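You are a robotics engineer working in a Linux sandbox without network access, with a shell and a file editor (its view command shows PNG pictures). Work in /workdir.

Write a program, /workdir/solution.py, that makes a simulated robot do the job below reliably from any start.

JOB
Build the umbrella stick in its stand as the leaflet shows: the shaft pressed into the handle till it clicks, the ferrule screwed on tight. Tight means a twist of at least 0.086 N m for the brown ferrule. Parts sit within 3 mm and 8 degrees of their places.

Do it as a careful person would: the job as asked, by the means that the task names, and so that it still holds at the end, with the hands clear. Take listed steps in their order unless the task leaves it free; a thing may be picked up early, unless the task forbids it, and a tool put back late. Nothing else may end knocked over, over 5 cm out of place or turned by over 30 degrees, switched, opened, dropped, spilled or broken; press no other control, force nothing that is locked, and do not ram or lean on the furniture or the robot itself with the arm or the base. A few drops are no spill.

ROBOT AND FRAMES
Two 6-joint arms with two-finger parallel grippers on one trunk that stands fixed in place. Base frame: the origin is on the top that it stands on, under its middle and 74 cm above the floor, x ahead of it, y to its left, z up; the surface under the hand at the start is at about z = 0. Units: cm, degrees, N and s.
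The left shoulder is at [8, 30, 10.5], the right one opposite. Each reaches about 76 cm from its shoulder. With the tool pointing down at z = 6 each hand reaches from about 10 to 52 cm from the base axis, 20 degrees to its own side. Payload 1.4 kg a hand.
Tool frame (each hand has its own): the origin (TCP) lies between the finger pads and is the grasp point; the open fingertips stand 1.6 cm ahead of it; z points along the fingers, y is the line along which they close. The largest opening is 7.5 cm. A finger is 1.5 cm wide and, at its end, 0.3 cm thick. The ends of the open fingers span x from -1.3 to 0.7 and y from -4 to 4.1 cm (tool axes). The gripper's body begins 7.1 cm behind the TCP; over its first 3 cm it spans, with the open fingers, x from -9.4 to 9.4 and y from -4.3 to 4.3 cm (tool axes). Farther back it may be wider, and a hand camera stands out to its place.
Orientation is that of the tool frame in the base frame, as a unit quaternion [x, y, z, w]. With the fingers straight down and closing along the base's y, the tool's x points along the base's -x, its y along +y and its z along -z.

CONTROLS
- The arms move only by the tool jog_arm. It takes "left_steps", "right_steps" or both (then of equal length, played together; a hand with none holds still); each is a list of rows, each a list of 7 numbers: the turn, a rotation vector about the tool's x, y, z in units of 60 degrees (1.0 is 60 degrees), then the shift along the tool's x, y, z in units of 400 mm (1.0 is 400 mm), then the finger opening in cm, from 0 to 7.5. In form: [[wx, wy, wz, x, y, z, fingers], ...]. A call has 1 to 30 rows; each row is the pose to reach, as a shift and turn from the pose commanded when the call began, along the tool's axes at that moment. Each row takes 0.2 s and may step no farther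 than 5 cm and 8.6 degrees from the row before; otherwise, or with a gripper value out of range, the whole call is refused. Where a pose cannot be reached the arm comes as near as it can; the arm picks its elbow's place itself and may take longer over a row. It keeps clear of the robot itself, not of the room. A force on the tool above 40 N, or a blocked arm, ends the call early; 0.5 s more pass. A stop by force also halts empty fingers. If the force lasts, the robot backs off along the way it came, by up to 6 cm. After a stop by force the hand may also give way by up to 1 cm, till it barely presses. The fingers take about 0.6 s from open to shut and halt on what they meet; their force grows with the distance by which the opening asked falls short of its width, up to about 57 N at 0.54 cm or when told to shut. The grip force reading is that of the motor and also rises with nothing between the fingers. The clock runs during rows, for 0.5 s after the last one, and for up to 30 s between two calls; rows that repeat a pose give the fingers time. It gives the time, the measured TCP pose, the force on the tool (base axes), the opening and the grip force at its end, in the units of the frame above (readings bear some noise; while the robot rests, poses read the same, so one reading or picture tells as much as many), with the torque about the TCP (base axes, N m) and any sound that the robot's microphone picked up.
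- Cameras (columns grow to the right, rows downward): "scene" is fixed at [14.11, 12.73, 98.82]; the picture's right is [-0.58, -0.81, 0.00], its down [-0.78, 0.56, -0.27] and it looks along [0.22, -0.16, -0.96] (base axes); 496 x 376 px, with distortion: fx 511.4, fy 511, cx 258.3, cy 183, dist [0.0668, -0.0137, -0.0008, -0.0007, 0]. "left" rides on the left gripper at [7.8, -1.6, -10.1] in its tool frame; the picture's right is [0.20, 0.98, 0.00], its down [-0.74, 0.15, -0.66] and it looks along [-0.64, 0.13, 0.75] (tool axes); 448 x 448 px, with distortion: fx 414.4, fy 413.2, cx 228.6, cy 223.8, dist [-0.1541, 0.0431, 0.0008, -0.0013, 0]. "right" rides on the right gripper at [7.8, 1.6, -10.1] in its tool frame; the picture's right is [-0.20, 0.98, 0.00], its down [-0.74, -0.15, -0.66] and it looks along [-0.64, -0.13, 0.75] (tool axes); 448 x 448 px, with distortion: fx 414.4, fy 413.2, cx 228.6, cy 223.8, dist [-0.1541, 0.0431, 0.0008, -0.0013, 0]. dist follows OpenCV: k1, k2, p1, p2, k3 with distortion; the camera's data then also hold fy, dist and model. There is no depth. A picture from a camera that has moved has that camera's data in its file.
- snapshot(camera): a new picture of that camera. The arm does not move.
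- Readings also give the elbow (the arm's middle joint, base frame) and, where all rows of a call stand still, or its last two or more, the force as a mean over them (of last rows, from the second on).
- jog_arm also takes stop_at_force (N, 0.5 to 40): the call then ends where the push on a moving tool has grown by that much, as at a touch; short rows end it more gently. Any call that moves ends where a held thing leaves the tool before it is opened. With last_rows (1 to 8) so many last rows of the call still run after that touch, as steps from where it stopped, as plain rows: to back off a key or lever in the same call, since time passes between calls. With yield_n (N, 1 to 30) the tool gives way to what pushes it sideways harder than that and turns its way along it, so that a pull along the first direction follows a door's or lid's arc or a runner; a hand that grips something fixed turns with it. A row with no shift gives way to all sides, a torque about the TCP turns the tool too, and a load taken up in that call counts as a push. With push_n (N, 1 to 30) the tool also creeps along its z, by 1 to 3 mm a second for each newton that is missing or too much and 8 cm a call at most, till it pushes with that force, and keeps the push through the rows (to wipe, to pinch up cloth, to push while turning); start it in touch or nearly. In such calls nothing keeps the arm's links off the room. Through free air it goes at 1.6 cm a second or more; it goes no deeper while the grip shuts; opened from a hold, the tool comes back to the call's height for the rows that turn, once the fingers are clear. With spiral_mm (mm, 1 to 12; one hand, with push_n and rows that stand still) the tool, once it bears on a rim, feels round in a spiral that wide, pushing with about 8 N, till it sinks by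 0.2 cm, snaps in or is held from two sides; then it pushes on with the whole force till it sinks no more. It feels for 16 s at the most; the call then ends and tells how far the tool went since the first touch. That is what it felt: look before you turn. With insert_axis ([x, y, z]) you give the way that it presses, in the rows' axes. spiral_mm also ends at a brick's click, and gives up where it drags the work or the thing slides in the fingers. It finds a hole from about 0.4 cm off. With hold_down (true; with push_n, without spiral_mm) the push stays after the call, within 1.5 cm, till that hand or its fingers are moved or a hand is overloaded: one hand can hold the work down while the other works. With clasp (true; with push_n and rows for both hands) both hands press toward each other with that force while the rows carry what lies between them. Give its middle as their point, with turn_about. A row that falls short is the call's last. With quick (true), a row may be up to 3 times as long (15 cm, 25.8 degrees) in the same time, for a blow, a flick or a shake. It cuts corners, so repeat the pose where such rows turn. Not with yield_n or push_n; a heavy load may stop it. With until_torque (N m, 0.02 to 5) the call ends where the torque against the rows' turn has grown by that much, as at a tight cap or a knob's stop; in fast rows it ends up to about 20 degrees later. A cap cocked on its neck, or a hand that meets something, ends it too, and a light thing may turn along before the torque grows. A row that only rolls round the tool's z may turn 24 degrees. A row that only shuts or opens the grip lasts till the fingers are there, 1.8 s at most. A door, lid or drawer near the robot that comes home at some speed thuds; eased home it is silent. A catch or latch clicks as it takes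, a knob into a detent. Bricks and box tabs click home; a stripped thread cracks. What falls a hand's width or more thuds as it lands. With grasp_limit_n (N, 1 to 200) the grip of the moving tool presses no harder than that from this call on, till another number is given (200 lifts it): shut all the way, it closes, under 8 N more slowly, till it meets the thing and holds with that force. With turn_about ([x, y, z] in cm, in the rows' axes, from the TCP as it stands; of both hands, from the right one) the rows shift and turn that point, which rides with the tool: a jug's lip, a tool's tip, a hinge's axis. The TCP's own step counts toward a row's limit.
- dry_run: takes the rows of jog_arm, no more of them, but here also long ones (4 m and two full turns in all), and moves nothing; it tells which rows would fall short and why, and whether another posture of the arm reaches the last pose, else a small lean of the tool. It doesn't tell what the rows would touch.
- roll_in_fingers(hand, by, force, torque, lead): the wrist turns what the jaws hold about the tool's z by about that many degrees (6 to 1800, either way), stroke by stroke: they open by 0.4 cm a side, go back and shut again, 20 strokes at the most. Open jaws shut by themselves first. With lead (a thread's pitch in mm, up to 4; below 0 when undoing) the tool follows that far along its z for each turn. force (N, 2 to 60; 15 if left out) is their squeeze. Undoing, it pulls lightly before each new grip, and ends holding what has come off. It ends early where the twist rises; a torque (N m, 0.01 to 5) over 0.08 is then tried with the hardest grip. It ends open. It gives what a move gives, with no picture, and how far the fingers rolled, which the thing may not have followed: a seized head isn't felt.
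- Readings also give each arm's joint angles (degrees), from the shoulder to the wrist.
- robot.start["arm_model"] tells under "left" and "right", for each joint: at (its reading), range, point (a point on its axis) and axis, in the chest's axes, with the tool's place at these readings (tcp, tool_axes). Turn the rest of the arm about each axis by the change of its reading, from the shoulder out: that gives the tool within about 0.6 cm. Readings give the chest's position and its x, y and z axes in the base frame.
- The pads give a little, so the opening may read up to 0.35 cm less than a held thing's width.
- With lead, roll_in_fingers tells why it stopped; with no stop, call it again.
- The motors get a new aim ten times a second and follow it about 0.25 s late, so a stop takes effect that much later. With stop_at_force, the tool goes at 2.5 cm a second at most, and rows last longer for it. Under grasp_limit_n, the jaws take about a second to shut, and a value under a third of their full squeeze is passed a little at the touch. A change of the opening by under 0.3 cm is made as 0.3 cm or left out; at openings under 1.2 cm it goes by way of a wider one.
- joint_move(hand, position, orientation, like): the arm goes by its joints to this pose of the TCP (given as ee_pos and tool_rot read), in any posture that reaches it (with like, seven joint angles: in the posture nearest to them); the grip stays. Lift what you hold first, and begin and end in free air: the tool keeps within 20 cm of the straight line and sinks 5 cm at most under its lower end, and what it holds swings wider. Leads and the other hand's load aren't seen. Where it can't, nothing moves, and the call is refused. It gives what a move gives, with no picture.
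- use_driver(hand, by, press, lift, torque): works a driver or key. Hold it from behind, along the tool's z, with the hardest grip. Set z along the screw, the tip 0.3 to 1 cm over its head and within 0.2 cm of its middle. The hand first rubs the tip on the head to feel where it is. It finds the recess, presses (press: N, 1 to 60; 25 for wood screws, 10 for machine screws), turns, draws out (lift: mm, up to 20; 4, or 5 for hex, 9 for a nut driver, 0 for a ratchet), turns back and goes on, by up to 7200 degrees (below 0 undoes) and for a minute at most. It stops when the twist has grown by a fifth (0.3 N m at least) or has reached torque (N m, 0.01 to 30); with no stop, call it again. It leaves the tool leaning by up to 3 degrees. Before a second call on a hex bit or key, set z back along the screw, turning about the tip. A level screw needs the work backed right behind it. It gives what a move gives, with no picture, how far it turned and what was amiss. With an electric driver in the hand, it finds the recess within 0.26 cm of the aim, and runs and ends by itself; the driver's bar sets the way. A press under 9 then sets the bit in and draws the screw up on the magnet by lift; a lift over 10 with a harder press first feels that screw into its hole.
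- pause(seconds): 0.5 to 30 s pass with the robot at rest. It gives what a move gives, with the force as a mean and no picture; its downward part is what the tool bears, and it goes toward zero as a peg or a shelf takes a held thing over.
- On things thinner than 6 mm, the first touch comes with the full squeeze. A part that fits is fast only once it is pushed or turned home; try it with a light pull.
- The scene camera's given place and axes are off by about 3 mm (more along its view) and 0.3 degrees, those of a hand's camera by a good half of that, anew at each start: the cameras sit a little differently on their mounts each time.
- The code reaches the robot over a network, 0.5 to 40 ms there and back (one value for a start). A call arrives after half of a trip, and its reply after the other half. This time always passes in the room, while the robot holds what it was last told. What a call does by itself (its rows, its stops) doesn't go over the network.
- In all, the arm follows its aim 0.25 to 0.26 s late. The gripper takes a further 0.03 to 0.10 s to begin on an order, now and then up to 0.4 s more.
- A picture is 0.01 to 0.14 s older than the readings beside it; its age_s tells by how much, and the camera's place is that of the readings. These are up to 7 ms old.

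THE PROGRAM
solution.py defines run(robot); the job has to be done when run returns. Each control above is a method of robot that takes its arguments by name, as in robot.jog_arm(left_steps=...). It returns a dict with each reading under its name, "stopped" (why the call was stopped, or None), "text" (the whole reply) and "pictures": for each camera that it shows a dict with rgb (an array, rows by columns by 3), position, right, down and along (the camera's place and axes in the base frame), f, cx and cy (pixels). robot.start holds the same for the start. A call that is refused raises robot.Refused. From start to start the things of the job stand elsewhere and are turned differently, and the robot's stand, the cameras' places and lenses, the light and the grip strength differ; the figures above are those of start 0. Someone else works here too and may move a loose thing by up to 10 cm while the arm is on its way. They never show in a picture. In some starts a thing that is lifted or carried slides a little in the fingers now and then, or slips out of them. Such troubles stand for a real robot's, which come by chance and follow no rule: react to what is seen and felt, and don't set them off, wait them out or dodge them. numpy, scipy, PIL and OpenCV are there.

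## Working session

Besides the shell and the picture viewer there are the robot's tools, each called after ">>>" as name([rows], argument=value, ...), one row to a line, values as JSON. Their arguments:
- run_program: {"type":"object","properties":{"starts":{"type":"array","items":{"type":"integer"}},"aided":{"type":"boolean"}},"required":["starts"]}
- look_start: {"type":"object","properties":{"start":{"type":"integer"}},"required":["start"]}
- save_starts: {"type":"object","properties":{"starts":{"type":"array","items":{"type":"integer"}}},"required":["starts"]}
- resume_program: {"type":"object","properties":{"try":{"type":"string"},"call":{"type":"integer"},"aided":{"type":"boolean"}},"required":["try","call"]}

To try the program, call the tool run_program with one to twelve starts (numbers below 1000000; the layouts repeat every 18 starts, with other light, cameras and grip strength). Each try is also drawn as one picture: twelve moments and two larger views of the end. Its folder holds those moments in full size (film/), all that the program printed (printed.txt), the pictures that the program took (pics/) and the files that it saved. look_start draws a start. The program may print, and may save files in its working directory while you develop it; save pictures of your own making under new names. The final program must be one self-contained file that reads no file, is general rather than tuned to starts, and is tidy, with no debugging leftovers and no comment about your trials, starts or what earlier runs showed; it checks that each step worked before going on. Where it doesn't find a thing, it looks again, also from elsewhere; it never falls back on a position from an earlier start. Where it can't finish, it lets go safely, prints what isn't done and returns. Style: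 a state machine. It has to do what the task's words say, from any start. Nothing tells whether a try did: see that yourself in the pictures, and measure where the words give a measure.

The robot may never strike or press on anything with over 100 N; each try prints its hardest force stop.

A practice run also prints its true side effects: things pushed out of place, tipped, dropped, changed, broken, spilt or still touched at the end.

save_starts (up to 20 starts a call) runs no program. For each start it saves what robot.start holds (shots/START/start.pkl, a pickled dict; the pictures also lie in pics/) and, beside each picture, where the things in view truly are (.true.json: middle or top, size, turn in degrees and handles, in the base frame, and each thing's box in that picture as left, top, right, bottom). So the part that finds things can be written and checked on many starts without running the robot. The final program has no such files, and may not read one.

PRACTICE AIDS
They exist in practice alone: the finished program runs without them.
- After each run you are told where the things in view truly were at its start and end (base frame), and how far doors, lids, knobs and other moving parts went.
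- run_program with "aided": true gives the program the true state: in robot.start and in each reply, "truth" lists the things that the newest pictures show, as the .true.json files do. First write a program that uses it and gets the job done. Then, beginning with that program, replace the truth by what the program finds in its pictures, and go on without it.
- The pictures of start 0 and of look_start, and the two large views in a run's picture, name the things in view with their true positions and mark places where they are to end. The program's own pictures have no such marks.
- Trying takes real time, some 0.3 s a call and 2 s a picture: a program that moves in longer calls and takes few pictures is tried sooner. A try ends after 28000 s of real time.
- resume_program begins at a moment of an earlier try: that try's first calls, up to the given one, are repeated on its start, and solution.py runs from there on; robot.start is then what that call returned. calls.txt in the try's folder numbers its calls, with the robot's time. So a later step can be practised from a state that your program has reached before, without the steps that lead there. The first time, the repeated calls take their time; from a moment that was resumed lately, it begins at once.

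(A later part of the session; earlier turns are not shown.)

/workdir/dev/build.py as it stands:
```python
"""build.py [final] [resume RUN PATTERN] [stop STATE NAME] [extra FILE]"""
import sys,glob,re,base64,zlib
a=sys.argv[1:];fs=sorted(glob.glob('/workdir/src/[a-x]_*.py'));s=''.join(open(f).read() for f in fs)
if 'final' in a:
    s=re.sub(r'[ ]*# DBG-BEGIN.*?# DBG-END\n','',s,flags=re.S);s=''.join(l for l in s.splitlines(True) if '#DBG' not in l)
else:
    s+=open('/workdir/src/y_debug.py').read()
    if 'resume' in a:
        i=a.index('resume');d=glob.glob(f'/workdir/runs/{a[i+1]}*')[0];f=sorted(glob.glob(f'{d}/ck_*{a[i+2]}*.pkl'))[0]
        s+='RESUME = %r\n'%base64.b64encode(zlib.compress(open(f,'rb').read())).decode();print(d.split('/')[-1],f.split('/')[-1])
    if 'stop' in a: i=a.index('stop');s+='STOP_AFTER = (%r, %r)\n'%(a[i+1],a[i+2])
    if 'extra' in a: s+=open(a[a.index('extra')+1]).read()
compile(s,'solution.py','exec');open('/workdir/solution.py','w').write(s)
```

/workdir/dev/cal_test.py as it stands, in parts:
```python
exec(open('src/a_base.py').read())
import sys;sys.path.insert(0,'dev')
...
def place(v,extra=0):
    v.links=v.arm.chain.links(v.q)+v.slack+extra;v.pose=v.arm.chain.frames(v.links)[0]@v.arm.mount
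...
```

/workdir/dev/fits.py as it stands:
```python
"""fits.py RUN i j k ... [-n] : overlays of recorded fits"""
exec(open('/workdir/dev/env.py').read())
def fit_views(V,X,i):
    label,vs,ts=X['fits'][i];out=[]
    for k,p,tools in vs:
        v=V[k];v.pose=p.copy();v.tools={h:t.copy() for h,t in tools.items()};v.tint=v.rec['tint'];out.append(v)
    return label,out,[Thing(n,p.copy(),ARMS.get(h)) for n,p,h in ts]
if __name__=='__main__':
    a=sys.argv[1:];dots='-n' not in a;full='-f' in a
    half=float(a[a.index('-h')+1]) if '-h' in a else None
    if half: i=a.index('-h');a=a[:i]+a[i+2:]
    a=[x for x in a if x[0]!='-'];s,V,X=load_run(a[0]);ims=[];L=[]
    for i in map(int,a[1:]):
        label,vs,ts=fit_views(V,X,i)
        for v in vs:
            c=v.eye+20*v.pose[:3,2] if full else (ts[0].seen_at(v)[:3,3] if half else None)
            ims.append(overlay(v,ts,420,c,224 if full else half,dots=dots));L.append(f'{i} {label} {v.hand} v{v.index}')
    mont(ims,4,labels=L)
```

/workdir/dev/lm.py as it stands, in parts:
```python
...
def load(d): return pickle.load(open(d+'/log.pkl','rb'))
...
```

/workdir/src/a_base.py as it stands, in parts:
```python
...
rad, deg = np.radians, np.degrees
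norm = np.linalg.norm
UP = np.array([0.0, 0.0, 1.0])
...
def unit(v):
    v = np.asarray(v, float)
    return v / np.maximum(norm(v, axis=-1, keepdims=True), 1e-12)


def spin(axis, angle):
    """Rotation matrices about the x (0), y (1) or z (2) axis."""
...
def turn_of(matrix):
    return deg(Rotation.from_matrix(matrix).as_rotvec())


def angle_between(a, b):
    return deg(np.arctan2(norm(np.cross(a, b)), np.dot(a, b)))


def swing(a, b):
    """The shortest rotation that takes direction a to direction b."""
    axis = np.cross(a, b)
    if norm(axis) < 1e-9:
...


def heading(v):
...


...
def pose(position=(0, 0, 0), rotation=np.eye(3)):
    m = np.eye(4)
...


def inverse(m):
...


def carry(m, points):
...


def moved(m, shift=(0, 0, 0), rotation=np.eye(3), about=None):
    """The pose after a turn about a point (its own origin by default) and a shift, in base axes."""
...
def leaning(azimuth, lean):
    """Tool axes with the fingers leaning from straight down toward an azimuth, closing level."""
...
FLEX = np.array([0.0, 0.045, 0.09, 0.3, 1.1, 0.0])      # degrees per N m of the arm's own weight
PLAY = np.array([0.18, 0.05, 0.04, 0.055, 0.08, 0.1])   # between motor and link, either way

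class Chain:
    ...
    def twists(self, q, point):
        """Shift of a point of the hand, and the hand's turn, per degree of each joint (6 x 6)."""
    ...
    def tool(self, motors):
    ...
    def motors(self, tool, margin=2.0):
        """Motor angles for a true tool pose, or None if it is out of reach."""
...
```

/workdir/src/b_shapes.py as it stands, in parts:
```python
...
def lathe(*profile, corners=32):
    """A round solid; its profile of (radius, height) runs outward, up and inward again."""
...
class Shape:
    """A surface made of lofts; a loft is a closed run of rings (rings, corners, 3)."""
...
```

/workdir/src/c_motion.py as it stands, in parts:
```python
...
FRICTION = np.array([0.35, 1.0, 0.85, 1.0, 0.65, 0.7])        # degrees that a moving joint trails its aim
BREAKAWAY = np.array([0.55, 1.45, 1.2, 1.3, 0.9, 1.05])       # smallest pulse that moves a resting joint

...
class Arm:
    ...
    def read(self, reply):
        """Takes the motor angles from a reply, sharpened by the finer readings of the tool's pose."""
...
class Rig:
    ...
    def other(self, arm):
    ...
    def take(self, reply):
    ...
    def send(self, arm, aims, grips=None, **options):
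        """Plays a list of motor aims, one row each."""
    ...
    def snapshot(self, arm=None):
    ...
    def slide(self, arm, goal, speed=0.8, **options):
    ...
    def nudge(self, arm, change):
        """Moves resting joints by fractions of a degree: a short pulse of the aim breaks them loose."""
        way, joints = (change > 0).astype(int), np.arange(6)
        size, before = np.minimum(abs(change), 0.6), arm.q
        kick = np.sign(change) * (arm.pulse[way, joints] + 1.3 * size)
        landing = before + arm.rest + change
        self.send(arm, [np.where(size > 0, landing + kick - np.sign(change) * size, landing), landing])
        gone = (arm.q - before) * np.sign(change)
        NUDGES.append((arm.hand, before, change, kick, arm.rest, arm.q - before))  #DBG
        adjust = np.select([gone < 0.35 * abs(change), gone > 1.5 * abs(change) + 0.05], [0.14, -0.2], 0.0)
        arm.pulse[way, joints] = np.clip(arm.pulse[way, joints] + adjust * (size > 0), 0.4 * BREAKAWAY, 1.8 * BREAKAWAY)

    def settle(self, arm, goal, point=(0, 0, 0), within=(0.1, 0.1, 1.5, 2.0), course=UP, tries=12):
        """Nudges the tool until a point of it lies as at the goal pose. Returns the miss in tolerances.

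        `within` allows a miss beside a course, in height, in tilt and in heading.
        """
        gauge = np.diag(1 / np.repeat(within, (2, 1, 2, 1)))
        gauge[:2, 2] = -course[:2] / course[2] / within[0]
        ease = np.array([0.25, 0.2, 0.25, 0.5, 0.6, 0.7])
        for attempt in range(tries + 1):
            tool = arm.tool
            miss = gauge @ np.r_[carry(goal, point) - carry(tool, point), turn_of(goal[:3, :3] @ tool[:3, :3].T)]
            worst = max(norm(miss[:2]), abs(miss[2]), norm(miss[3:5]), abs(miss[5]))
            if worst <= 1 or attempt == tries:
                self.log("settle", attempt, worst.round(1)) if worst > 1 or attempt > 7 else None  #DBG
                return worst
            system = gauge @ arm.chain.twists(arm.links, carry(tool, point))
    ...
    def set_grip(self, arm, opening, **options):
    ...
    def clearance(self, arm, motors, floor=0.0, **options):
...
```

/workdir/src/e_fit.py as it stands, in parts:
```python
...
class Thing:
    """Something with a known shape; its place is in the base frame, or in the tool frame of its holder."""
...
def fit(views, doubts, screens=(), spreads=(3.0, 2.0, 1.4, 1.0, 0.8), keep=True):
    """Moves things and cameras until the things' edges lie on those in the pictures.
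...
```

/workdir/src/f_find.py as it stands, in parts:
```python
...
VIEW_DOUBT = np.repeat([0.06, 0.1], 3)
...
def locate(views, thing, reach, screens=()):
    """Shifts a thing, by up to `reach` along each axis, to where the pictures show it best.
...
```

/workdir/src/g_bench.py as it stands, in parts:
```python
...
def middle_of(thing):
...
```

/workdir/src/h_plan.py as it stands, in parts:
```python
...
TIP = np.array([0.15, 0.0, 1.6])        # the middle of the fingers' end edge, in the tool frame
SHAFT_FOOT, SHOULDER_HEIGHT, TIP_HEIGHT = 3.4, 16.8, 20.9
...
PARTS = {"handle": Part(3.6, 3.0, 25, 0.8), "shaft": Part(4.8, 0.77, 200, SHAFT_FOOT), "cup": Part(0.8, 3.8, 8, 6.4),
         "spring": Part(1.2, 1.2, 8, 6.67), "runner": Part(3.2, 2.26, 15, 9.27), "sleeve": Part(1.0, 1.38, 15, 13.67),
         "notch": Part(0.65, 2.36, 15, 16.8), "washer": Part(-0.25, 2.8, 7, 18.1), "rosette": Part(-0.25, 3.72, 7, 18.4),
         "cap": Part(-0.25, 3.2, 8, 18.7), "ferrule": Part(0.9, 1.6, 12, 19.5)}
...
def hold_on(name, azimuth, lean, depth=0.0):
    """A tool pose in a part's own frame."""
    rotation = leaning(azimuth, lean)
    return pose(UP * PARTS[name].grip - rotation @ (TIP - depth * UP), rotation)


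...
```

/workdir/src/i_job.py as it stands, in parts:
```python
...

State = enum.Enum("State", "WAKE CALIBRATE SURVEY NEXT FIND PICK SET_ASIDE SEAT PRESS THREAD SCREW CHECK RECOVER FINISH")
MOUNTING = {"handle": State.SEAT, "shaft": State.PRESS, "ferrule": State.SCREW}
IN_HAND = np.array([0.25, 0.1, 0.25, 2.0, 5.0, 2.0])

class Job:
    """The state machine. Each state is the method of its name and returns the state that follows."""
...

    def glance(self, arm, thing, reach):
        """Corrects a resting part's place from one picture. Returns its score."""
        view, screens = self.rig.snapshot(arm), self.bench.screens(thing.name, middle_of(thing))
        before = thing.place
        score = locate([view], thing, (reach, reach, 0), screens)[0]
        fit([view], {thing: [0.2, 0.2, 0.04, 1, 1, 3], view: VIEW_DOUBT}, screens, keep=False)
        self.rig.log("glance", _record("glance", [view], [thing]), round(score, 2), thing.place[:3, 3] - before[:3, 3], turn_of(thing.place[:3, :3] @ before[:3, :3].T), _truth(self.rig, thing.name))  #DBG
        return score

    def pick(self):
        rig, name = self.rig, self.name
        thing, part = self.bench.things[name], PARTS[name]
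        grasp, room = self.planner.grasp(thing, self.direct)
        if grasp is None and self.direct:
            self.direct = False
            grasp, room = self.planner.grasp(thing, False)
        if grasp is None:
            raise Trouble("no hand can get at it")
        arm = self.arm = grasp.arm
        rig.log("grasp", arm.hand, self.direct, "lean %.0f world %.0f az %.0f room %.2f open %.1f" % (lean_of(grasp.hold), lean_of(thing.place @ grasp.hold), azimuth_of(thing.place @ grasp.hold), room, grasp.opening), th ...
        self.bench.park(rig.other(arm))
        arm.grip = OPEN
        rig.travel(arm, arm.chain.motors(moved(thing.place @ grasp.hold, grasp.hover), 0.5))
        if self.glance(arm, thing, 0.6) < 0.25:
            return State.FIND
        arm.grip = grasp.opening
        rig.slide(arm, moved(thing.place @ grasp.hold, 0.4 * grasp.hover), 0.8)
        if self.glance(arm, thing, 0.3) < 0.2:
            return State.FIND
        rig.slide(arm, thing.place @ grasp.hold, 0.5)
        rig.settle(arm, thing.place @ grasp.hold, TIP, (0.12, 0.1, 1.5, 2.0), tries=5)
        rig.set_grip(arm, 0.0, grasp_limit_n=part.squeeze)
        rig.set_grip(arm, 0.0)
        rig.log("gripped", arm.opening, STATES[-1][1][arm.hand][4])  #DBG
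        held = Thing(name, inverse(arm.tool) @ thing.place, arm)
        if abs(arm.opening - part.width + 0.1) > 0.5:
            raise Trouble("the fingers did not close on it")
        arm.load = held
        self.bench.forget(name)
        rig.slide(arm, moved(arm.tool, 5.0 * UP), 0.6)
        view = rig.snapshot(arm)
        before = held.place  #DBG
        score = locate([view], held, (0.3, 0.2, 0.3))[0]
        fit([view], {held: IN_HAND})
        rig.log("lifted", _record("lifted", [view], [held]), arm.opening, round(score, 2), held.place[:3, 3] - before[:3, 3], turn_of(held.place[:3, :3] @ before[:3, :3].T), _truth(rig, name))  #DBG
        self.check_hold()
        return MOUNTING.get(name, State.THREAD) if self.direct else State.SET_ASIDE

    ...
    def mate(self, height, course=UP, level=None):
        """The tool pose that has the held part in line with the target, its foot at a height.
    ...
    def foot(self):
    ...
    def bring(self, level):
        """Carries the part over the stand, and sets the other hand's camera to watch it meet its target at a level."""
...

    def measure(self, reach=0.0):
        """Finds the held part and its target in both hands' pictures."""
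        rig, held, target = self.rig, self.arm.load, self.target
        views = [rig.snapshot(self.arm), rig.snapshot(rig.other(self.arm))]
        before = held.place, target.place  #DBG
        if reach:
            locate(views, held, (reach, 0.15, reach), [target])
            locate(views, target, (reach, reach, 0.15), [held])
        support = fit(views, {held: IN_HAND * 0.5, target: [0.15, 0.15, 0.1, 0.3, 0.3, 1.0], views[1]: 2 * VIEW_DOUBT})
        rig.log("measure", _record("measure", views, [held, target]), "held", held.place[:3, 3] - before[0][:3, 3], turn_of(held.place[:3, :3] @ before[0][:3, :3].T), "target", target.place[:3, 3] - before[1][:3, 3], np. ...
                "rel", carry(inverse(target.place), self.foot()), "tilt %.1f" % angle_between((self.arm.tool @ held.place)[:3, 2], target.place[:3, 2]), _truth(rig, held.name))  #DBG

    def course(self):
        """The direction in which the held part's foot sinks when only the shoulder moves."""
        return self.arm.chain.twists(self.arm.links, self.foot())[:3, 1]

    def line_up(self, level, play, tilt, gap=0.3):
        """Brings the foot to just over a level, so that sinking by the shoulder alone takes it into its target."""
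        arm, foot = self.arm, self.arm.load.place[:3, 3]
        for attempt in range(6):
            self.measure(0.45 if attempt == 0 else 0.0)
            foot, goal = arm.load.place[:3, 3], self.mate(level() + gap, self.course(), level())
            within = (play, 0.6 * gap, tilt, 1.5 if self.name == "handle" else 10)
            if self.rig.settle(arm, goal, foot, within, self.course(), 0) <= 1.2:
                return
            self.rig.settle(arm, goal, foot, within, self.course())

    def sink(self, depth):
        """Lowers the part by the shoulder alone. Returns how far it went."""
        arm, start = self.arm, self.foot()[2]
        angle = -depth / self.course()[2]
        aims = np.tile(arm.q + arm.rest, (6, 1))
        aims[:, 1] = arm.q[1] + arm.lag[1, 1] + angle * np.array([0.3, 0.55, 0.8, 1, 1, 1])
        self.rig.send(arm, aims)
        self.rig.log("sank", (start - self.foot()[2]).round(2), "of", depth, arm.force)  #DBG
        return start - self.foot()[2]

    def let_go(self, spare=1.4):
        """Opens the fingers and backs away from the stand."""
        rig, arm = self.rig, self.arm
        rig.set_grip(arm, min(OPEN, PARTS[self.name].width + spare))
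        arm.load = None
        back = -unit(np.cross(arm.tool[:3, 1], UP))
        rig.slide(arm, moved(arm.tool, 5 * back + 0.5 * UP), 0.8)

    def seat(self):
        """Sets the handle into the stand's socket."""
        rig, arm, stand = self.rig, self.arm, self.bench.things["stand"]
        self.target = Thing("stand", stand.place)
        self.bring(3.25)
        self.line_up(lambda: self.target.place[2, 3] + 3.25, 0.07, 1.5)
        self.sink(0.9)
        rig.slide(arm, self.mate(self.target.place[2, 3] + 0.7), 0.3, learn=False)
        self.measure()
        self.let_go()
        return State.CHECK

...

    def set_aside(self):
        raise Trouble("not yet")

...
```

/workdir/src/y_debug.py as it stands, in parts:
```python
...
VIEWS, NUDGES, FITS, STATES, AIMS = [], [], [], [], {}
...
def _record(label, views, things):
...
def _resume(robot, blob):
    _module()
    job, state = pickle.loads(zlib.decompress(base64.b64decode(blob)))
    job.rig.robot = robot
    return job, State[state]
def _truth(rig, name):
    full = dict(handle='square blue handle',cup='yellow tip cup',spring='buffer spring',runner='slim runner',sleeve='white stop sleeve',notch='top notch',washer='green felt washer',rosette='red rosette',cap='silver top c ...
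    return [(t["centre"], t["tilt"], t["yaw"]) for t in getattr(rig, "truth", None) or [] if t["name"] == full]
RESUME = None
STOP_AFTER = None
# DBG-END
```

View /workdir/v/a.png

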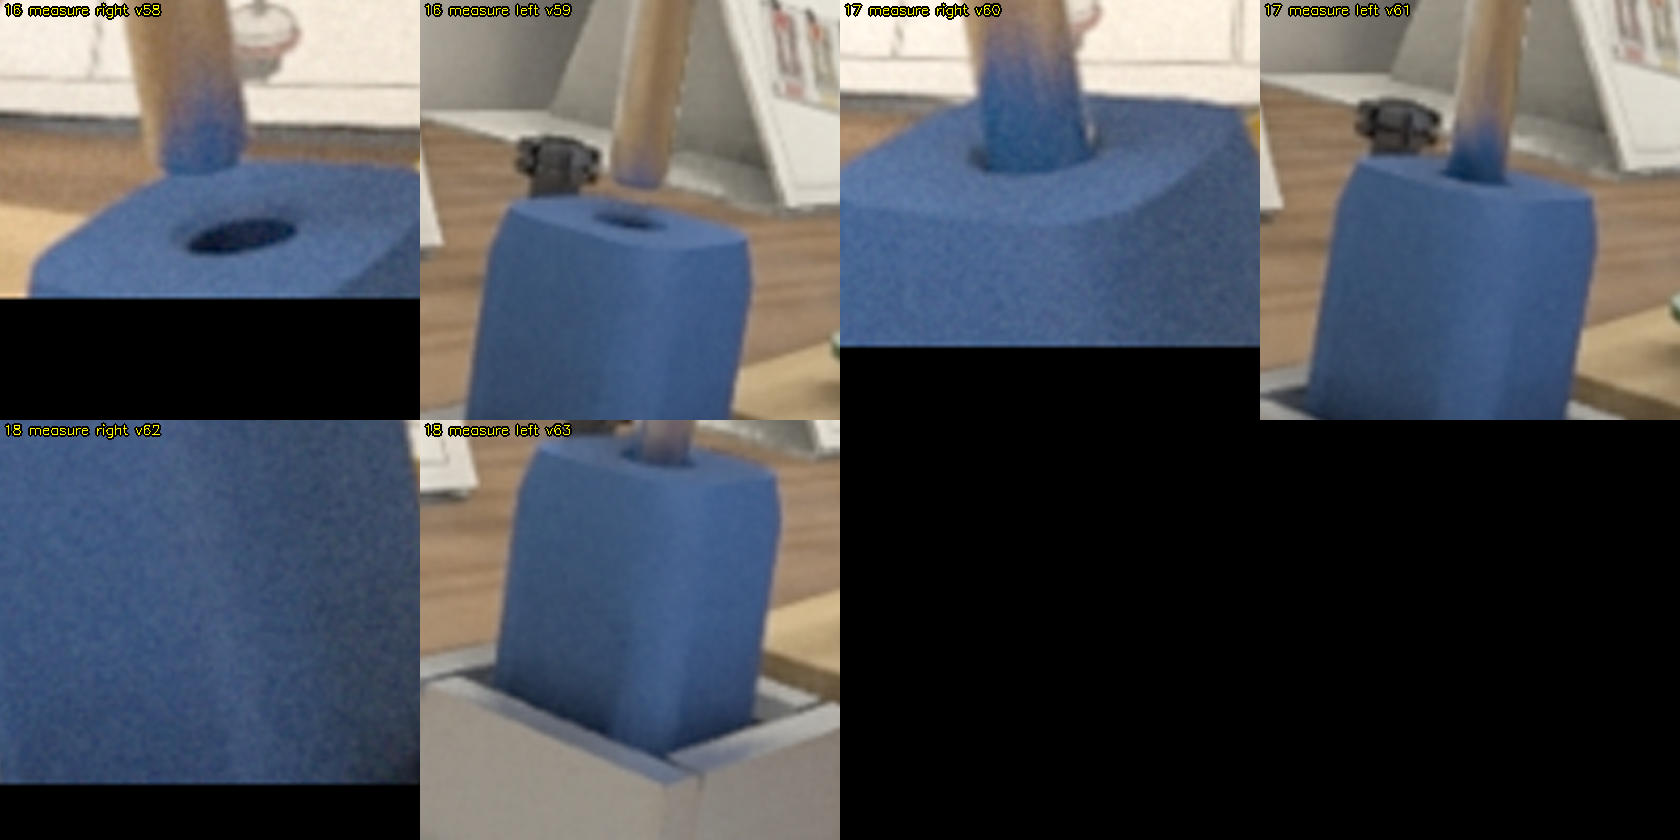

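```bash
cd /workdir && python3 - <<'EOF'
s=open('dev/build.py').read()
s=s.replace("    if 'stop' in a:","""    if 'at' in a:
        import pickle;call=int(a[a.index('at')+1]);X=pickle.load(open(d+'/views.pkl','rb'))[2];A={}
        for k in sorted(X['aims']):
            if k<=call: A[X['aims'][k][0]]=X['aims'][k][1].tolist()
        F=[f for f in X['fits'] if pickle.load(open(d+'/views.pkl','rb'))[1][f[1][-1][0]]['call']<=call][-1]
        s+='AT = %r\\n'%((call,A,[(n,p.tolist(),h) for n,p,h in F[2]]),)
    if 'stop' in a:""")
open('dev/build.py','w').write(s)
s=open('src/y_debug.py').read()
s=s.replace("""    job.rig.robot = robot
""","""    job.rig.robot = robot
    if AT:
        job.rig.calls = AT[0] - 1
        job.rig.take(robot.start if "left_ee_pos" in robot.start else robot.pause(seconds=0.5))
        for a in job.rig.arms: a.aim = np.array(AT[1].get(a.hand, a.aim))
        for n, p, h in AT[2]:
            if h: job.arm.load.place = np.array(p)
            else: job.target = Thing(n, np.array(p))
""").replace("RESUME = None","RESUME = AT = None")
open('src/y_debug.py','w').write(s)
EOF
cat > /tmp/x.py <<'EOF'
def press(self):
    rig, arm = self.rig, self.arm
    K = np.array([1.4,1.4,1.4,0.17,0.17,0.17])
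    q0=arm.q.copy(); f0=self.foot(); t0=arm.tool
    J=arm.chain.twists(arm.links,f0)[:3]*.573
    rig.log("tau per N", J[2])
    for F in (0,3,6,9,12,15,18,21,24,27,30,20,10,0):
        aim=q0+arm.rest-J[2]*F/K
        rig.send(arm,[(arm.aim+aim)/2,aim,aim,aim])
        v=rig.snapshot(rig.other(arm))
        w=np.r_[STATES[-1][1][arm.hand][1],STATES[-1][1][arm.hand][2]]; JJ=arm.chain.twists(arm.links,arm.tool[:3,3]);JJ[:3]*=.573
        rig.log(F,"aim-q",aim-arm.q,"dq",arm.q-q0,"foot",self.foot()-f0,"w",w,"tau",JJ.T@w,_truth(rig,"shaft"))
    return None
Job.press=press
EOF
python3 dev/build.py resume 012_start6 PRESS at 194 extra /tmp/x.py
```

```text
012_start6 ck_0123_PRESS_shaft.pkl
```

>>> resume_program(try="012_start6", call=194, aided=true)

```text
start 6: the program ran to its end; ended at 314 s after 10 calls; force stops 0; side effects: stick shaft is still touched; picture: runs/013_start6/film.png
truly, at the start (base frame, cm): square blue handle middle [41.8, -1.0, 2.8], turned 168.0 degrees; yellow tip cup middle [48.0, 3.3, 0.9], turned -74.0 degrees; buffer spring middle [19.3, 16.6, 1.3], turned 97.0 degrees; slim runner middle [49.1, -16.7, 2.2], turned -132.0 degrees; white stop sleeve middle [27.5, -8.9, 1.1], turned 2.0 degrees; top notch middle [23.5, -4.6, 0.7], turned -107.0 degrees; green felt washer middle [37.8, -14.7, 2.1], turned -86.0 degrees; red rosette middle [31.4, 19.4, 2.1], turned -94.0 degrees; silver top cap middle [25.2, -21.5, 2.3], turned -86.0 degrees; short shaft middle [44.3, 18.5, 9.7], turned -94.0 degrees; brown ferrule middle [49.4, -2.3, 1.9], turned -173.0 degrees; teal upper shell middle [40.8, -30.5, 1.8], turned -90.0 degrees; red upper shell middle [40.8, -36.0, 1.8], turned -90.0 degrees; shell board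 middle [35.0, -36.0, 0.5], turned -90.0 degrees; yellow lower shell middle [29.6, -30.5, 1.7], turned -90.0 degrees; yellow upper shell middle [40.8, -41.5, 1.8], turned -90.0 degrees
truly, at the end (base frame, cm): square blue handle middle [35.1, -0.4, 3.6], turned 90.0 degrees; yellow tip cup middle [48.0, 3.3, 0.9], turned -74.0 degrees; buffer spring middle [19.3, 16.6, 1.3], turned 97.0 degrees; slim runner middle [49.1, -16.7, 2.2], turned -132.0 degrees; white stop sleeve middle [27.5, -8.9, 1.1], turned 2.0 degrees; top notch middle [23.5, -4.6, 0.7], turned -107.0 degrees; green felt washer middle [37.8, -14.7, 2.1], turned -86.0 degrees; silver top cap middle [25.2, -21.5, 2.3], turned -86.0 degrees; short shaft middle [35.1, -0.6, 12.7], turned -91.0 degrees; brown ferrule middle [49.4, -2.3, 1.9], turned -173.0 degrees; peg board middle [37.7, 16.0, 2.0], turned -94.0 degrees; peg board middle [31.5, -18.1, 1.1], turned -86.0 degrees; stick leaflet middle [62.8, 3.6, 13.3], turned -90.0 degrees; teal upper shell middle [40.8, -30.5, 1.8], turned -90.0 degrees; yellow lower shell middle [29.6, -30.5, 1.7], turned -90.0 degrees; shell board middle [35.0, -36.0, 0.5], turned -90.0 degrees
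shaft: a move ended early: stopped in row 4 (right hand): the arm was blocked; the commanded pose is now the measured one.
```

```bash
cd /workdir; cut -c1-330 runs/013_start6/log.txt
```

```text
[194 306s] == PRESS shaft
[194 306s] tau per N [-0.   -0.41 -0.41 -0.19 -0.    0.  ]
[196 307s] 0 aim-q [-0.03  0.21 -0.27 -0.12  0.01  0.06] dq [-0.01 -0.05 -0.05  0.08 -0.   -0.08] foot [ 0.02 -0.01  0.04] w [-3.   -2.7   1.5  -0.1   0.09 -0.01] tau [ 0.11 -0.43  0.62  0.51 -0.04  0.01] [([35.1, -0.5, 12.7], 1, -91.0)]
[198 308s] 3 aim-q [-0.09  1.05  0.61  2.97 -0.07  0.16] dq [ 0.05 -0.03 -0.04  0.27  0.1  -0.21] foot [-0.01 -0.07 -0.02] w [-1.8  -0.4   4.1  -0.01 -0.01 -0.02] tau [ 0.4  -1.63 -1.26 -0.5  -0.15  0.04] [([35.1, -0.6, 12.7], 1, -91.0)]
[200 310s] 6 aim-q [-0.01  1.88  1.49  6.06 -0.07  0.23] dq [-0.03  0.01 -0.04  0.48  0.11 -0.3 ] foot [-0.05 -0.14 -0.08] w [-0.7  -1.4   5.8   0.01 -0.07 -0.04] tau [-0.24 -2.36 -2.02 -0.87  0.13 -0.03] [([35.1, -0.6, 12.7], 1, -91.0)]
[202 311s] 9 aim-q [-0.01  2.69  2.39  9.16 -0.15  0.37] dq [-0.03  0.07 -0.06  0.66  0.22 -0.46] foot [-0.06 -0.23 -0.16] w [-1.9  -0.7   7.8   0.05 -0.06 -0.03] tau [ 0.33 -3.18 -2.76 -1.19 -0.12  0.05] [([35.1, -0.6, 12.7], 1, -91.0)]
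[203 313s] REPLY stopped in row 4 (right hand): the arm was blocked; the commanded pose is now the measured one ['stops so far: 1', 'stopped in row 4 (right hand): the arm was blocked; the commanded pose is now the measured one']
[204 314s] REPLY None ['stops so far: 1']
[204 314s] TROUBLE a move ended early: stopped in row 4 (right hand): the arm was blocked; the commanded pose is now the measured one
[204 314s] == RECOVER shaft
```

```bash
cd /workdir
python3 - <<'EOF'
import re
def sub(f,a,b):
    s=open(f).read();assert s.count(a)==1,(f,a,s.count(a));open(f,'w').write(s.replace(a,b))
sub('src/a_base.py','PLAY = np.array([0.18,','PLAY = np.array([0.16,')
sub('src/c_motion.py','''        size, before = np.minimum(abs(change), 0.6), arm.q
''','''        size, before, slack = np.minimum(abs(change), 0.6), arm.q, arm.slack
''')
sub('src/c_motion.py','''        gone = (arm.q - before) * np.sign(change)
''','''        gone = (arm.q - before) * np.sign(change)
        arm.slack = np.where(abs(arm.q - before) > 0.15, -0.3 * PLAY * np.sign(arm.q - before), slack)
''')
sub('src/c_motion.py','ease = np.array([0.25, 0.2, 0.25, 0.5, 0.6, 0.7])','ease = np.array([0.12, 0.2, 0.25, 0.5, 0.6, 0.7])')
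sub('src/c_motion.py','''BREAKAWAY =''','''STIFFNESS = np.array([1.4, 1.4, 1.4, 0.16, 0.16, 0.16])       # N m per degree between aim and joint
BREAKAWAY =''')
sub('src/h_plan.py','''    rotation = leaning(azimuth, lean)
    return pose(UP * PARTS[name].grip - rotation @ (TIP - depth * UP), rotation)''','''    rotation, beyond = leaning(azimuth, lean), 0.7 if name == "shaft" else 0.25
    return pose(spin(2, azimuth) @ (beyond, 0, PARTS[name].grip) - rotation @ (TIP - depth * UP), rotation)''')
sub('src/b_shapes.py','''    "cup":''','''    "tip": Shape(lathe((0, 9), (0.385, 9), (0.385, 13.4), (0.29, 13.4), (0.29, 17.5), (0, 17.5), corners=24)),
    "cup":''') if 0 else None
s=open('src/i_job.py').read()
a=s.index('    def glance(');b=s.index('    def pick(')
s=s[:a]+'''    def glance(self, arm, thing, reach):
        """Corrects a resting part's bearing from one picture. Returns whether it still lies where it was seen."""
        view, screens = self.rig.snapshot(arm), self.bench.screens(thing.name, middle_of(thing))
        before, camera = thing.place, view.pose
        score = locate([view], thing, (reach, reach, reach), screens)[0]
        fit([view], {thing: [1e-3, 1e-3, 1e-3, 1, 1, 3], view: [1e-3, 1e-3, 1e-3, 0.4, 0.4, 0.4]}, screens)
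        shift = carry(camera @ inverse(view.pose), middle_of(thing)) - carry(before, thing.shape.middle)
        shift -= unit(middle_of(thing) - view.eye) * (shift @ unit(middle_of(thing) - view.eye))
        self.rig.log("glance", _record("glance", [view], [thing]), round(score, 2), shift, turn_of(thing.place[:3, :3] @ before[:3, :3].T), _truth(self.rig, thing.name))  #DBG
        thing.place = moved(thing.place, carry(before, thing.shape.middle) + shift - middle_of(thing))
        return score > 0.25 and norm(shift) < reach

'''+s[b:]
s=s.replace('if self.glance(arm, thing, 0.6) < 0.25:','if not self.glance(arm, thing, 0.6):').replace('if self.glance(arm, thing, 0.3) < 0.2:','if not self.glance(arm, thing, 0.5):')
s=s.replace('''        score = locate([view], held, (0.3, 0.2, 0.3))[0]
        fit([view], {held: IN_HAND})
''','''        score = locate([view], Thing(name, held.place, arm), (0.4, 0.2, 0.4))[0]
''')
s=s.replace('''        held = Thing(name, inverse(arm.tool) @ thing.place, arm)
''','''        held = Thing(name, inverse(arm.tool) @ thing.place, arm)
        axis = held.place[:3, 2] * [1, 0, 1]
        held.place = moved(held.place, rotation=swing(held.place[:3, 2], axis), about=carry(held.place, UP * part.grip))
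        held.place[1, 3] = 0
''')
a=s.index('    def measure(');b=s.index('    def let_go(')
s=s[:a]+'''    def measure(self, reach=0.0):
        """Finds the held part and its target in both hands' pictures."""
        rig, held, target = self.rig, self.arm.load, self.target
        views = [rig.snapshot(self.arm), rig.snapshot(rig.other(self.arm))]
        before = held.place, target.place  #DBG
        if reach:
            locate(views, held, (0.45, 0.15, 0.45), [target])
            locate(views, target, (reach, reach, 0.15), [held])
        support = fit(views, {held: IN_HAND, target: [0.15, 0.15, 0.1, 0.5, 0.5, 1.0], views[1]: 2 * VIEW_DOUBT})
        rig.log("measure", _record("measure", views, [held, target]), "held", held.place[:3, 3] - before[0][:3, 3], turn_of(held.place[:3, :3] @ before[0][:3, :3].T).round(1), "target", target.place[:3, 3] - before[1][:3, 3], target.place[:2, 2] * 57.3, np.array([v[0] for v in support.values()]).round(1),  #DBG
                "rel", carry(inverse(target.place), self.foot()), "tilt %.1f" % angle_between((self.arm.tool @ held.place)[:3, 2], target.place[:3, 2]), _truth(rig, held.name))  #DBG

    def course(self):
        """The direction in which the held part's foot sinks when only the shoulder moves."""
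        return self.arm.chain.twists(self.arm.links, self.foot())[:3, 1]

    def line_up(self, level, play, tilt, reach, gap=0.3):
        """Brings the foot to just over a level, so that sinking by the shoulder alone takes it into its target."""
        arm = self.arm
        for attempt in range(5):
            self.measure(reach if attempt == 0 else 0.0)
            foot, goal = arm.load.place[:3, 3], self.mate(level() + gap, self.course(), level())
            within = np.array([play, 0.6 * gap, tilt, 1.5 if self.name == "handle" else 10])
            if self.rig.settle(arm, goal, foot, within * (1.3 + 0.15 * attempt), self.course(), 0) <= 1:
                return
            self.rig.settle(arm, goal, foot, within, self.course(), 8)

    def sink(self, depth):
        """Lowers the part by the shoulder alone. Returns how far the other joints gave way."""
        arm, start, q, course = self.arm, self.foot()[2], self.arm.q, self.course()
        aims = np.tile(arm.q + arm.rest, (6, 1))
        aims[:, 1] = arm.q[1] + arm.lag[1, 1] - depth / course[2] * np.array([0.3, 0.55, 0.8, 1, 1, 1])
        self.rig.send(arm, aims)
        self.rig.log("sank", (start - self.foot()[2]).round(2), "of", depth, "dq", arm.q - q, arm.force)  #DBG
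        return self.foot()[2] - start - course[2] * (arm.q[1] - q[1])

'''+s[b:]
s=s.replace('IN_HAND = np.array([0.25, 0.1, 0.25, 2.0, 5.0, 2.0])','IN_HAND = np.array([0.12, 0.05, 0.12, 1.0, 2.5, 1.0])')
s=s.replace("+ 3.25, 0.07, 1.5)","+ 3.25, 0.08, 1.5, 0.45)")
a=s.index('    def press(');b=s.index('    def set_aside(')
s=s[:a]+'''    def insert(self):
        """Stands the shaft in the handle's hole."""
        rig, arm = self.rig, self.arm
        self.target = Thing("handle", self.bench.things["stand"].place @ pose(0.8 * UP))
        self.bring(6.4)
        self.line_up(lambda: self.target.place[2, 3] + 5.6, 0.05, 1.2, 0.45, 0.45)
        self.sink(1.3)
        self.measure()
        rig.slide(arm, self.mate(self.target.place[2, 3] + 3.3), 0.3, learn=False)
        self.measure()
        rig.set_grip(arm, 3.0)
        arm.load = None
        return State.PRESS

    def press(self):
        """Takes the shaft higher up with the hand nearly upright, and presses it straight down till it clicks."""
        rig, arm, helper = self.rig, self.arm, self.rig.other(self.arm)
        base = self.target.place[:3, 3]
        azimuth = heading(base - arm.chain.base)
        tools = [pose(base + UP * z - leaning(azimuth, lean) @ (0, 0, 0.3), leaning(azimuth, lean))
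                 for z, lean in ((11.5, 55), (14.0, 40), (14.0, 28), (13.5, 15))]
        for tool in tools:
            rig.log("press pose", arm.chain.motors(tool), rig.clearance(arm, arm.chain.motors(tool)) if arm.chain.motors(tool) is not None else None)  #DBG
            rig.slide(arm, tool, 1.0)
        rig.settle(arm, tools[-1], within=(0.12, 0.3, 1.0, 3.0), tries=5)
        rig.snapshot(arm), rig.snapshot(helper)
        rig.set_grip(arm, 0.0, grasp_limit_n=200)
        rig.set_grip(arm, 0.0)
        rig.log("regripped", arm.opening, _truth(rig, "shaft"))  #DBG
        q, start = arm.q, arm.tool
        per_newton = -deg(arm.chain.twists(arm.links, base + 5 * UP)[2]) / 100 / STIFFNESS
        rig.log("per newton", per_newton)  #DBG
        rig.heard = ""
        for force in range(6, 33, 3):
            aim = q + arm.rest + per_newton * force
            rig.send(arm, [(arm.aim + aim) / 2, aim, aim])
            rig.snapshot(helper)
            rig.log(force, "dq", arm.q - q, "moved", arm.tool[:3, 3] - start[:3, 3], arm.force, _truth(rig, "shaft"))  #DBG
            if "click" in rig.heard:
                break
        rig.send(arm, np.linspace(arm.aim, arm.q + arm.rest, 5)[1:])
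        rig.set_grip(arm, 3.0)
        for tool in tools[-2:0:-1]:
            rig.slide(arm, tool, 1.0)
        self.let_go(2.2)
        return State.CHECK

    def thread(self):
        """Puts a ring over the shaft's tip and leads it down to its seat."""
        rig, arm, part = self.rig, self.arm, PARTS[self.name]
        self.target = Thing("shaft", self.bench.things["stand"].place @ pose(SHAFT_FOOT * UP))
        self.bring(TIP_HEIGHT)
        base = lambda: self.target.place[2, 3] - SHAFT_FOOT
        self.line_up(lambda: base() + TIP_HEIGHT, 0.05 if part.seat > 16 else 0.07, 1.5, 0.8)
        self.sink(1.0)
        self.measure()
        lowest = max(part.seat + 0.8, TIP_HEIGHT - 9.6 - part.grip)
        if lowest < SHOULDER_HEIGHT:
            rig.slide(arm, self.mate(base() + SHOULDER_HEIGHT + 0.5), 0.4, learn=False)
            self.measure()
            self.sink(1.2)
            self.measure()
        rig.slide(arm, self.mate(base() + lowest), 0.5, learn=False)
        self.measure()
        self.let_go()
        return State.CHECK

    def screw(self):
        rig, arm = self.rig, self.arm
        self.target = Thing("shaft", self.bench.things["stand"].place @ pose(SHAFT_FOOT * UP))
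        self.bring(TIP_HEIGHT)
        self.line_up(lambda: self.target.place[2, 3] - SHAFT_FOOT + TIP_HEIGHT, 0.05, 1.5, 0.8)
        self.sink(1.0)
        self.measure()
        return State.FINISH

'''+s[b:]
s=s.replace('SET_ASIDE SEAT PRESS','SET_ASIDE SEAT INSERT PRESS').replace('"shaft": State.PRESS','"shaft": State.INSERT')
open('src/i_job.py','w').write(s)
EOF
grep -n "heard" src/c_motion.py; python3 dev/build.py
```

```text
112:        self.heard, self.tints = "", {}
123:        self.heard += " ".join(line for line in reply["text"].splitlines() if "sound" in line or "heard" in line)
```

>>> run_program(starts=[2,6,3,9], aided=true)

```text
start 2: the program ran to its end; ended at 822 s after 596 calls; force stops 0; side effects: stick ferrule is still touched; picture: runs/014_start2/film.png
truly, at the start (base frame, cm): square blue handle middle [43.3, 13.5, 2.8], turned -150.0 degrees; yellow tip cup middle [46.5, 2.2, 0.9], turned 35.0 degrees; buffer spring middle [45.9, 8.2, 1.3], turned 180.0 degrees; slim runner middle [22.1, -11.7, 2.2], turned 56.0 degrees; white stop sleeve middle [50.0, -20.1, 1.1], turned 60.0 degrees; top notch middle [20.3, 15.9, 1.6], turned 35.0 degrees; green felt washer middle [41.5, -7.5, 2.1], turned -90.0 degrees; red rosette middle [20.9, 22.2, 2.1], turned -96.0 degrees; silver top cap middle [28.5, -13.5, 2.3], turned -90.0 degrees; short shaft middle [33.9, 20.9, 9.7], turned -96.0 degrees; brown ferrule middle [21.9, 4.5, 1.9], turned -13.0 degrees; red upper shell middle [40.8, -31.0, 1.8], turned -90.0 degrees; teal upper shell middle [40.8, -25.5, 1.8], turned -90.0 degrees; yellow upper shell middle [40.8, -36.5, 1.8], turned -90.0 degrees; shell board middle [35.0, -31.0, 0.5], turned -90.0 degrees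; teal lower shell middle [29.6, -31.0, 1.7], turned -90.0 degrees
truly, at the end (base frame, cm): square blue handle middle [35.0, 4.5, 3.6], turned -90.0 degrees; yellow tip cup middle [35.0, 4.5, 7.3], turned 32.0 degrees; buffer spring middle [35.0, 4.5, 14.6], turned -179.0 degrees; slim runner middle [35.0, 4.5, 11.1], turned 80.0 degrees; top notch middle [35.0, 4.5, 18.0], turned 9.0 degrees; green felt washer middle [35.0, 4.5, 18.8], turned -85.0 degrees; red rosette middle [35.0, 4.5, 19.0], turned -121.0 degrees; silver top cap middle [35.0, 4.5, 19.6], turned -66.0 degrees; short shaft middle [35.0, 4.5, 12.6], turned -112.0 degrees; brown ferrule middle [35.1, 4.5, 22.7], turned -33.0 degrees; peg board middle [27.3, 18.5, 2.0], turned -97.0 degrees; peg board middle [35.0, -10.5, 1.1], turned -90.0 degrees; stick leaflet middle [63.4, 4.5, 13.3], turned -90.0 degrees; teal upper shell middle [40.8, -25.5, 1.8], turned -90.0 degrees; yellow lower shell middle [29.6, -25.5, 1.7], turned -90.0 degrees; red upper shell middle [40.8, -31.0, 1.8], turned -90.0 degrees

start 6: the program ran to its end; ended at 808 s after 561 calls; force stops 0; side effects: stick ferrule is still touched; picture: runs/014_start6/film.png
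truly, at the start (base frame, cm): square blue handle middle [41.8, -1.0, 2.8], turned 168.0 degrees; yellow tip cup middle [48.0, 3.3, 0.9], turned -74.0 degrees; buffer spring middle [19.3, 16.6, 1.3], turned 97.0 degrees; slim runner middle [49.1, -16.7, 2.2], turned -132.0 degrees; white stop sleeve middle [27.5, -8.9, 1.1], turned 2.0 degrees; top notch middle [23.5, -4.6, 0.7], turned -107.0 degrees; green felt washer middle [37.8, -14.7, 2.1], turned -86.0 degrees; red rosette middle [31.4, 19.4, 2.1], turned -94.0 degrees; silver top cap middle [25.2, -21.5, 2.3], turned -86.0 degrees; short shaft middle [44.3, 18.5, 9.7], turned -94.0 degrees; brown ferrule middle [49.4, -2.3, 1.9], turned -173.0 degrees; teal upper shell middle [40.8, -30.5, 1.8], turned -90.0 degrees; red upper shell middle [40.8, -36.0, 1.8], turned -90.0 degrees; shell board middle [35.0, -36.0, 0.5], turned -90.0 degrees; yellow lower shell middle [29.6, -30.5, 1.7], turned -90.0 degrees; yellow upper shell middle [40.8, -41.5, 1.8], turned -90.0 degrees
truly, at the end (base frame, cm): yellow tip cup middle [35.1, -0.5, 7.3], turned -83.0 degrees; slim runner middle [35.1, -0.5, 11.5], turned -93.0 degrees; white stop sleeve middle [35.1, -0.6, 14.8], turned 41.0 degrees; top notch middle [35.0, -0.6, 18.0], turned -106.0 degrees; green felt washer middle [35.1, -0.6, 18.8], turned -72.0 degrees; red rosette middle [35.1, -0.6, 19.0], turned -106.0 degrees; silver top cap middle [35.0, -0.6, 19.6], turned -58.0 degrees; short shaft middle [35.0, -0.6, 12.6], turned -92.0 degrees; brown ferrule middle [35.1, -0.6, 22.4], turned -177.0 degrees; peg board middle [31.5, -18.1, 1.1], turned -86.0 degrees; peg board middle [37.6, 15.9, 2.0], turned -94.0 degrees; stick leaflet middle [62.8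, 3.6, 13.3], turned -90.0 degrees; yellow lower shell middle [29.6, -30.5, 1.7], turned -90.0 degrees; teal upper shell middle [40.8, -30.5, 1.8], turned -90.0 degrees; teal lower shell middle [29.6, -36.0, 1.7], turned -90.0 degrees; shell board middle [35.0, -36.0, 0.5], turned -90.0 degrees

start 3: the program ran to its end; ended at 851 s after 567 calls; force stops 0; side effects: stick ferrule is still touched; picture: runs/014_start3/film.png
truly, at the start (base frame, cm): square blue handle middle [44.7, 22.8, 2.8], turned -80.0 degrees; yellow tip cup middle [22.8, -11.6, 1.8], turned 158.0 degrees; buffer spring middle [29.5, 23.6, 1.3], turned 160.0 degrees; slim runner middle [16.5, 4.9, 2.2], turned -10.0 degrees; white stop sleeve middle [45.0, 0.2, 1.1], turned 134.0 degrees; top notch middle [31.3, 29.2, 0.7], turned -32.0 degrees; green felt washer middle [31.7, -11.6, 2.1], turned -81.0 degrees; red rosette middle [23.3, 15.5, 2.1], turned -91.0 degrees; silver top cap middle [19.8, -19.6, 2.3], turned -81.0 degrees; short shaft middle [36.3, 15.3, 9.7], turned -91.0 degrees; brown ferrule middle [42.9, 8.7, 1.9], turned 47.0 degrees; teal upper shell middle [35.8, -30.5, 1.8], turned -90.0 degrees; red upper shell middle [35.8, -36.0, 1.8], turned -90.0 degrees; yellow upper shell middle [35.8, -41.5, 1.8], turned -90.0 degrees; shell board middle [30.0, -36.0, 0.5], turned -90.0 degrees; yellow lower shell middle [24.6, -30.5, 1.7], turned -90.0 degrees
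truly, at the end (base frame, cm): square blue handle middle [30.0, -0.5, 3.6], turned -179.0 degrees; yellow tip cup middle [30.0, -0.5, 7.3], turned 163.0 degrees; buffer spring middle [30.1, -0.6, 8.0], turned 153.0 degrees; slim runner middle [30.0, -0.6, 11.5], turned -27.0 degrees; white stop sleeve middle [30.0, -0.6, 14.8], turned 151.0 degrees; top notch middle [30.1, -0.6, 18.0], turned -62.0 degrees; green felt washer middle [30.1, -0.6, 18.8], turned -79.0 degrees; red rosette middle [30.1, -0.6, 19.0], turned -122.0 degrees; silver top cap middle [30.1, -0.6, 19.6], turned -65.0 degrees; short shaft middle [30.0, -0.6, 12.6], turned -79.0 degrees; brown ferrule middle [30.0, -0.7, 22.6], turned 13.0 degrees; peg board middle [25.7, -15.6, 1.1], turned -81.0 degrees; peg board middle [29.8, 12.3, 2.0], turned -91.0 degrees; stick leaflet middle [58.4, -0.5, 13.3], turned -90.0 degrees; yellow lower shell middle [24.6, -30.5, 1.7], turned -90.0 degrees; teal upper shell middle [35.8, -30.5, 1.8], turned -90.0 degrees

start 9: the program ran to its end; ended at 794 s after 534 calls; force stops 0; side effects: stick ferrule is still touched; picture: runs/014_start9/film.png
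truly, at the start (base frame, cm): square blue handle middle [17.4, 22.0, 2.8], turned -167.0 degrees; yellow tip cup middle [47.6, 1.8, 0.9], turned -166.0 degrees; buffer spring middle [32.0, 28.1, 1.3], turned 66.0 degrees; slim runner middle [49.4, 16.3, 2.2], turned 121.0 degrees; white stop sleeve middle [14.1, -9.8, 1.1], turned 141.0 degrees; top notch middle [20.8, 5.9, 0.7], turned 78.0 degrees; green felt washer middle [38.8, -11.3, 2.1], turned -80.0 degrees; red rosette middle [29.2, 20.3, 2.1], turned -92.0 degrees; silver top cap middle [27.1, -19.6, 2.3], turned -80.0 degrees; short shaft middle [42.2, 19.7, 9.7], turned -92.0 degrees; brown ferrule middle [27.3, -0.9, 1.9], turned 160.0 degrees; teal upper shell middle [40.8, -30.5, 1.8], turned -90.0 degrees; red upper shell middle [40.8, -36.0, 1.8], turned -90.0 degrees; shell board middle [35.0, -36.0, 0.5], turned -90.0 degrees; yellow lower shell middle [29.6, -30.5, 1.7], turned -90.0 degrees; yellow upper shell middle [40.8, -41.5, 1.8], turned -90.0 degrees
truly, at the end (base frame, cm): yellow tip cup middle [34.9, -0.5, 7.3], turned 179.0 degrees; buffer spring middle [34.1, -0.1, 8.5], turned 39.0 degrees; slim runner middle [35.0, -0.5, 12.0], turned 100.0 degrees; white stop sleeve middle [35.0, -0.6, 15.3], turned 179.0 degrees; top notch middle [35.0, -0.6, 18.0], turned 57.0 degrees; green felt washer middle [35.0, -0.6, 18.8], turned -77.0 degrees; red rosette middle [35.0, -0.5, 19.0], turned -104.0 degrees; silver top cap middle [35.0, -0.6, 19.6], turned -49.0 degrees; short shaft middle [35.0, -0.5, 12.6], turned -107.0 degrees; brown ferrule middle [35.1, -0.7, 22.8], turned -176.0 degrees; peg board middle [33.0, -15.5, 1.1], turned -80.0 degrees; peg board middle [35.5, 17.0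, 2.0], turned -92.0 degrees; stick leaflet middle [63.4, -0.5, 13.3], turned -90.0 degrees; yellow lower shell middle [29.6, -30.5, 1.7], turned -90.0 degrees; teal upper shell middle [40.8, -30.5, 1.8], turned -90.0 degrees; teal lower shell middle [29.6, -36.0, 1.7], turned -90.0 degrees
```

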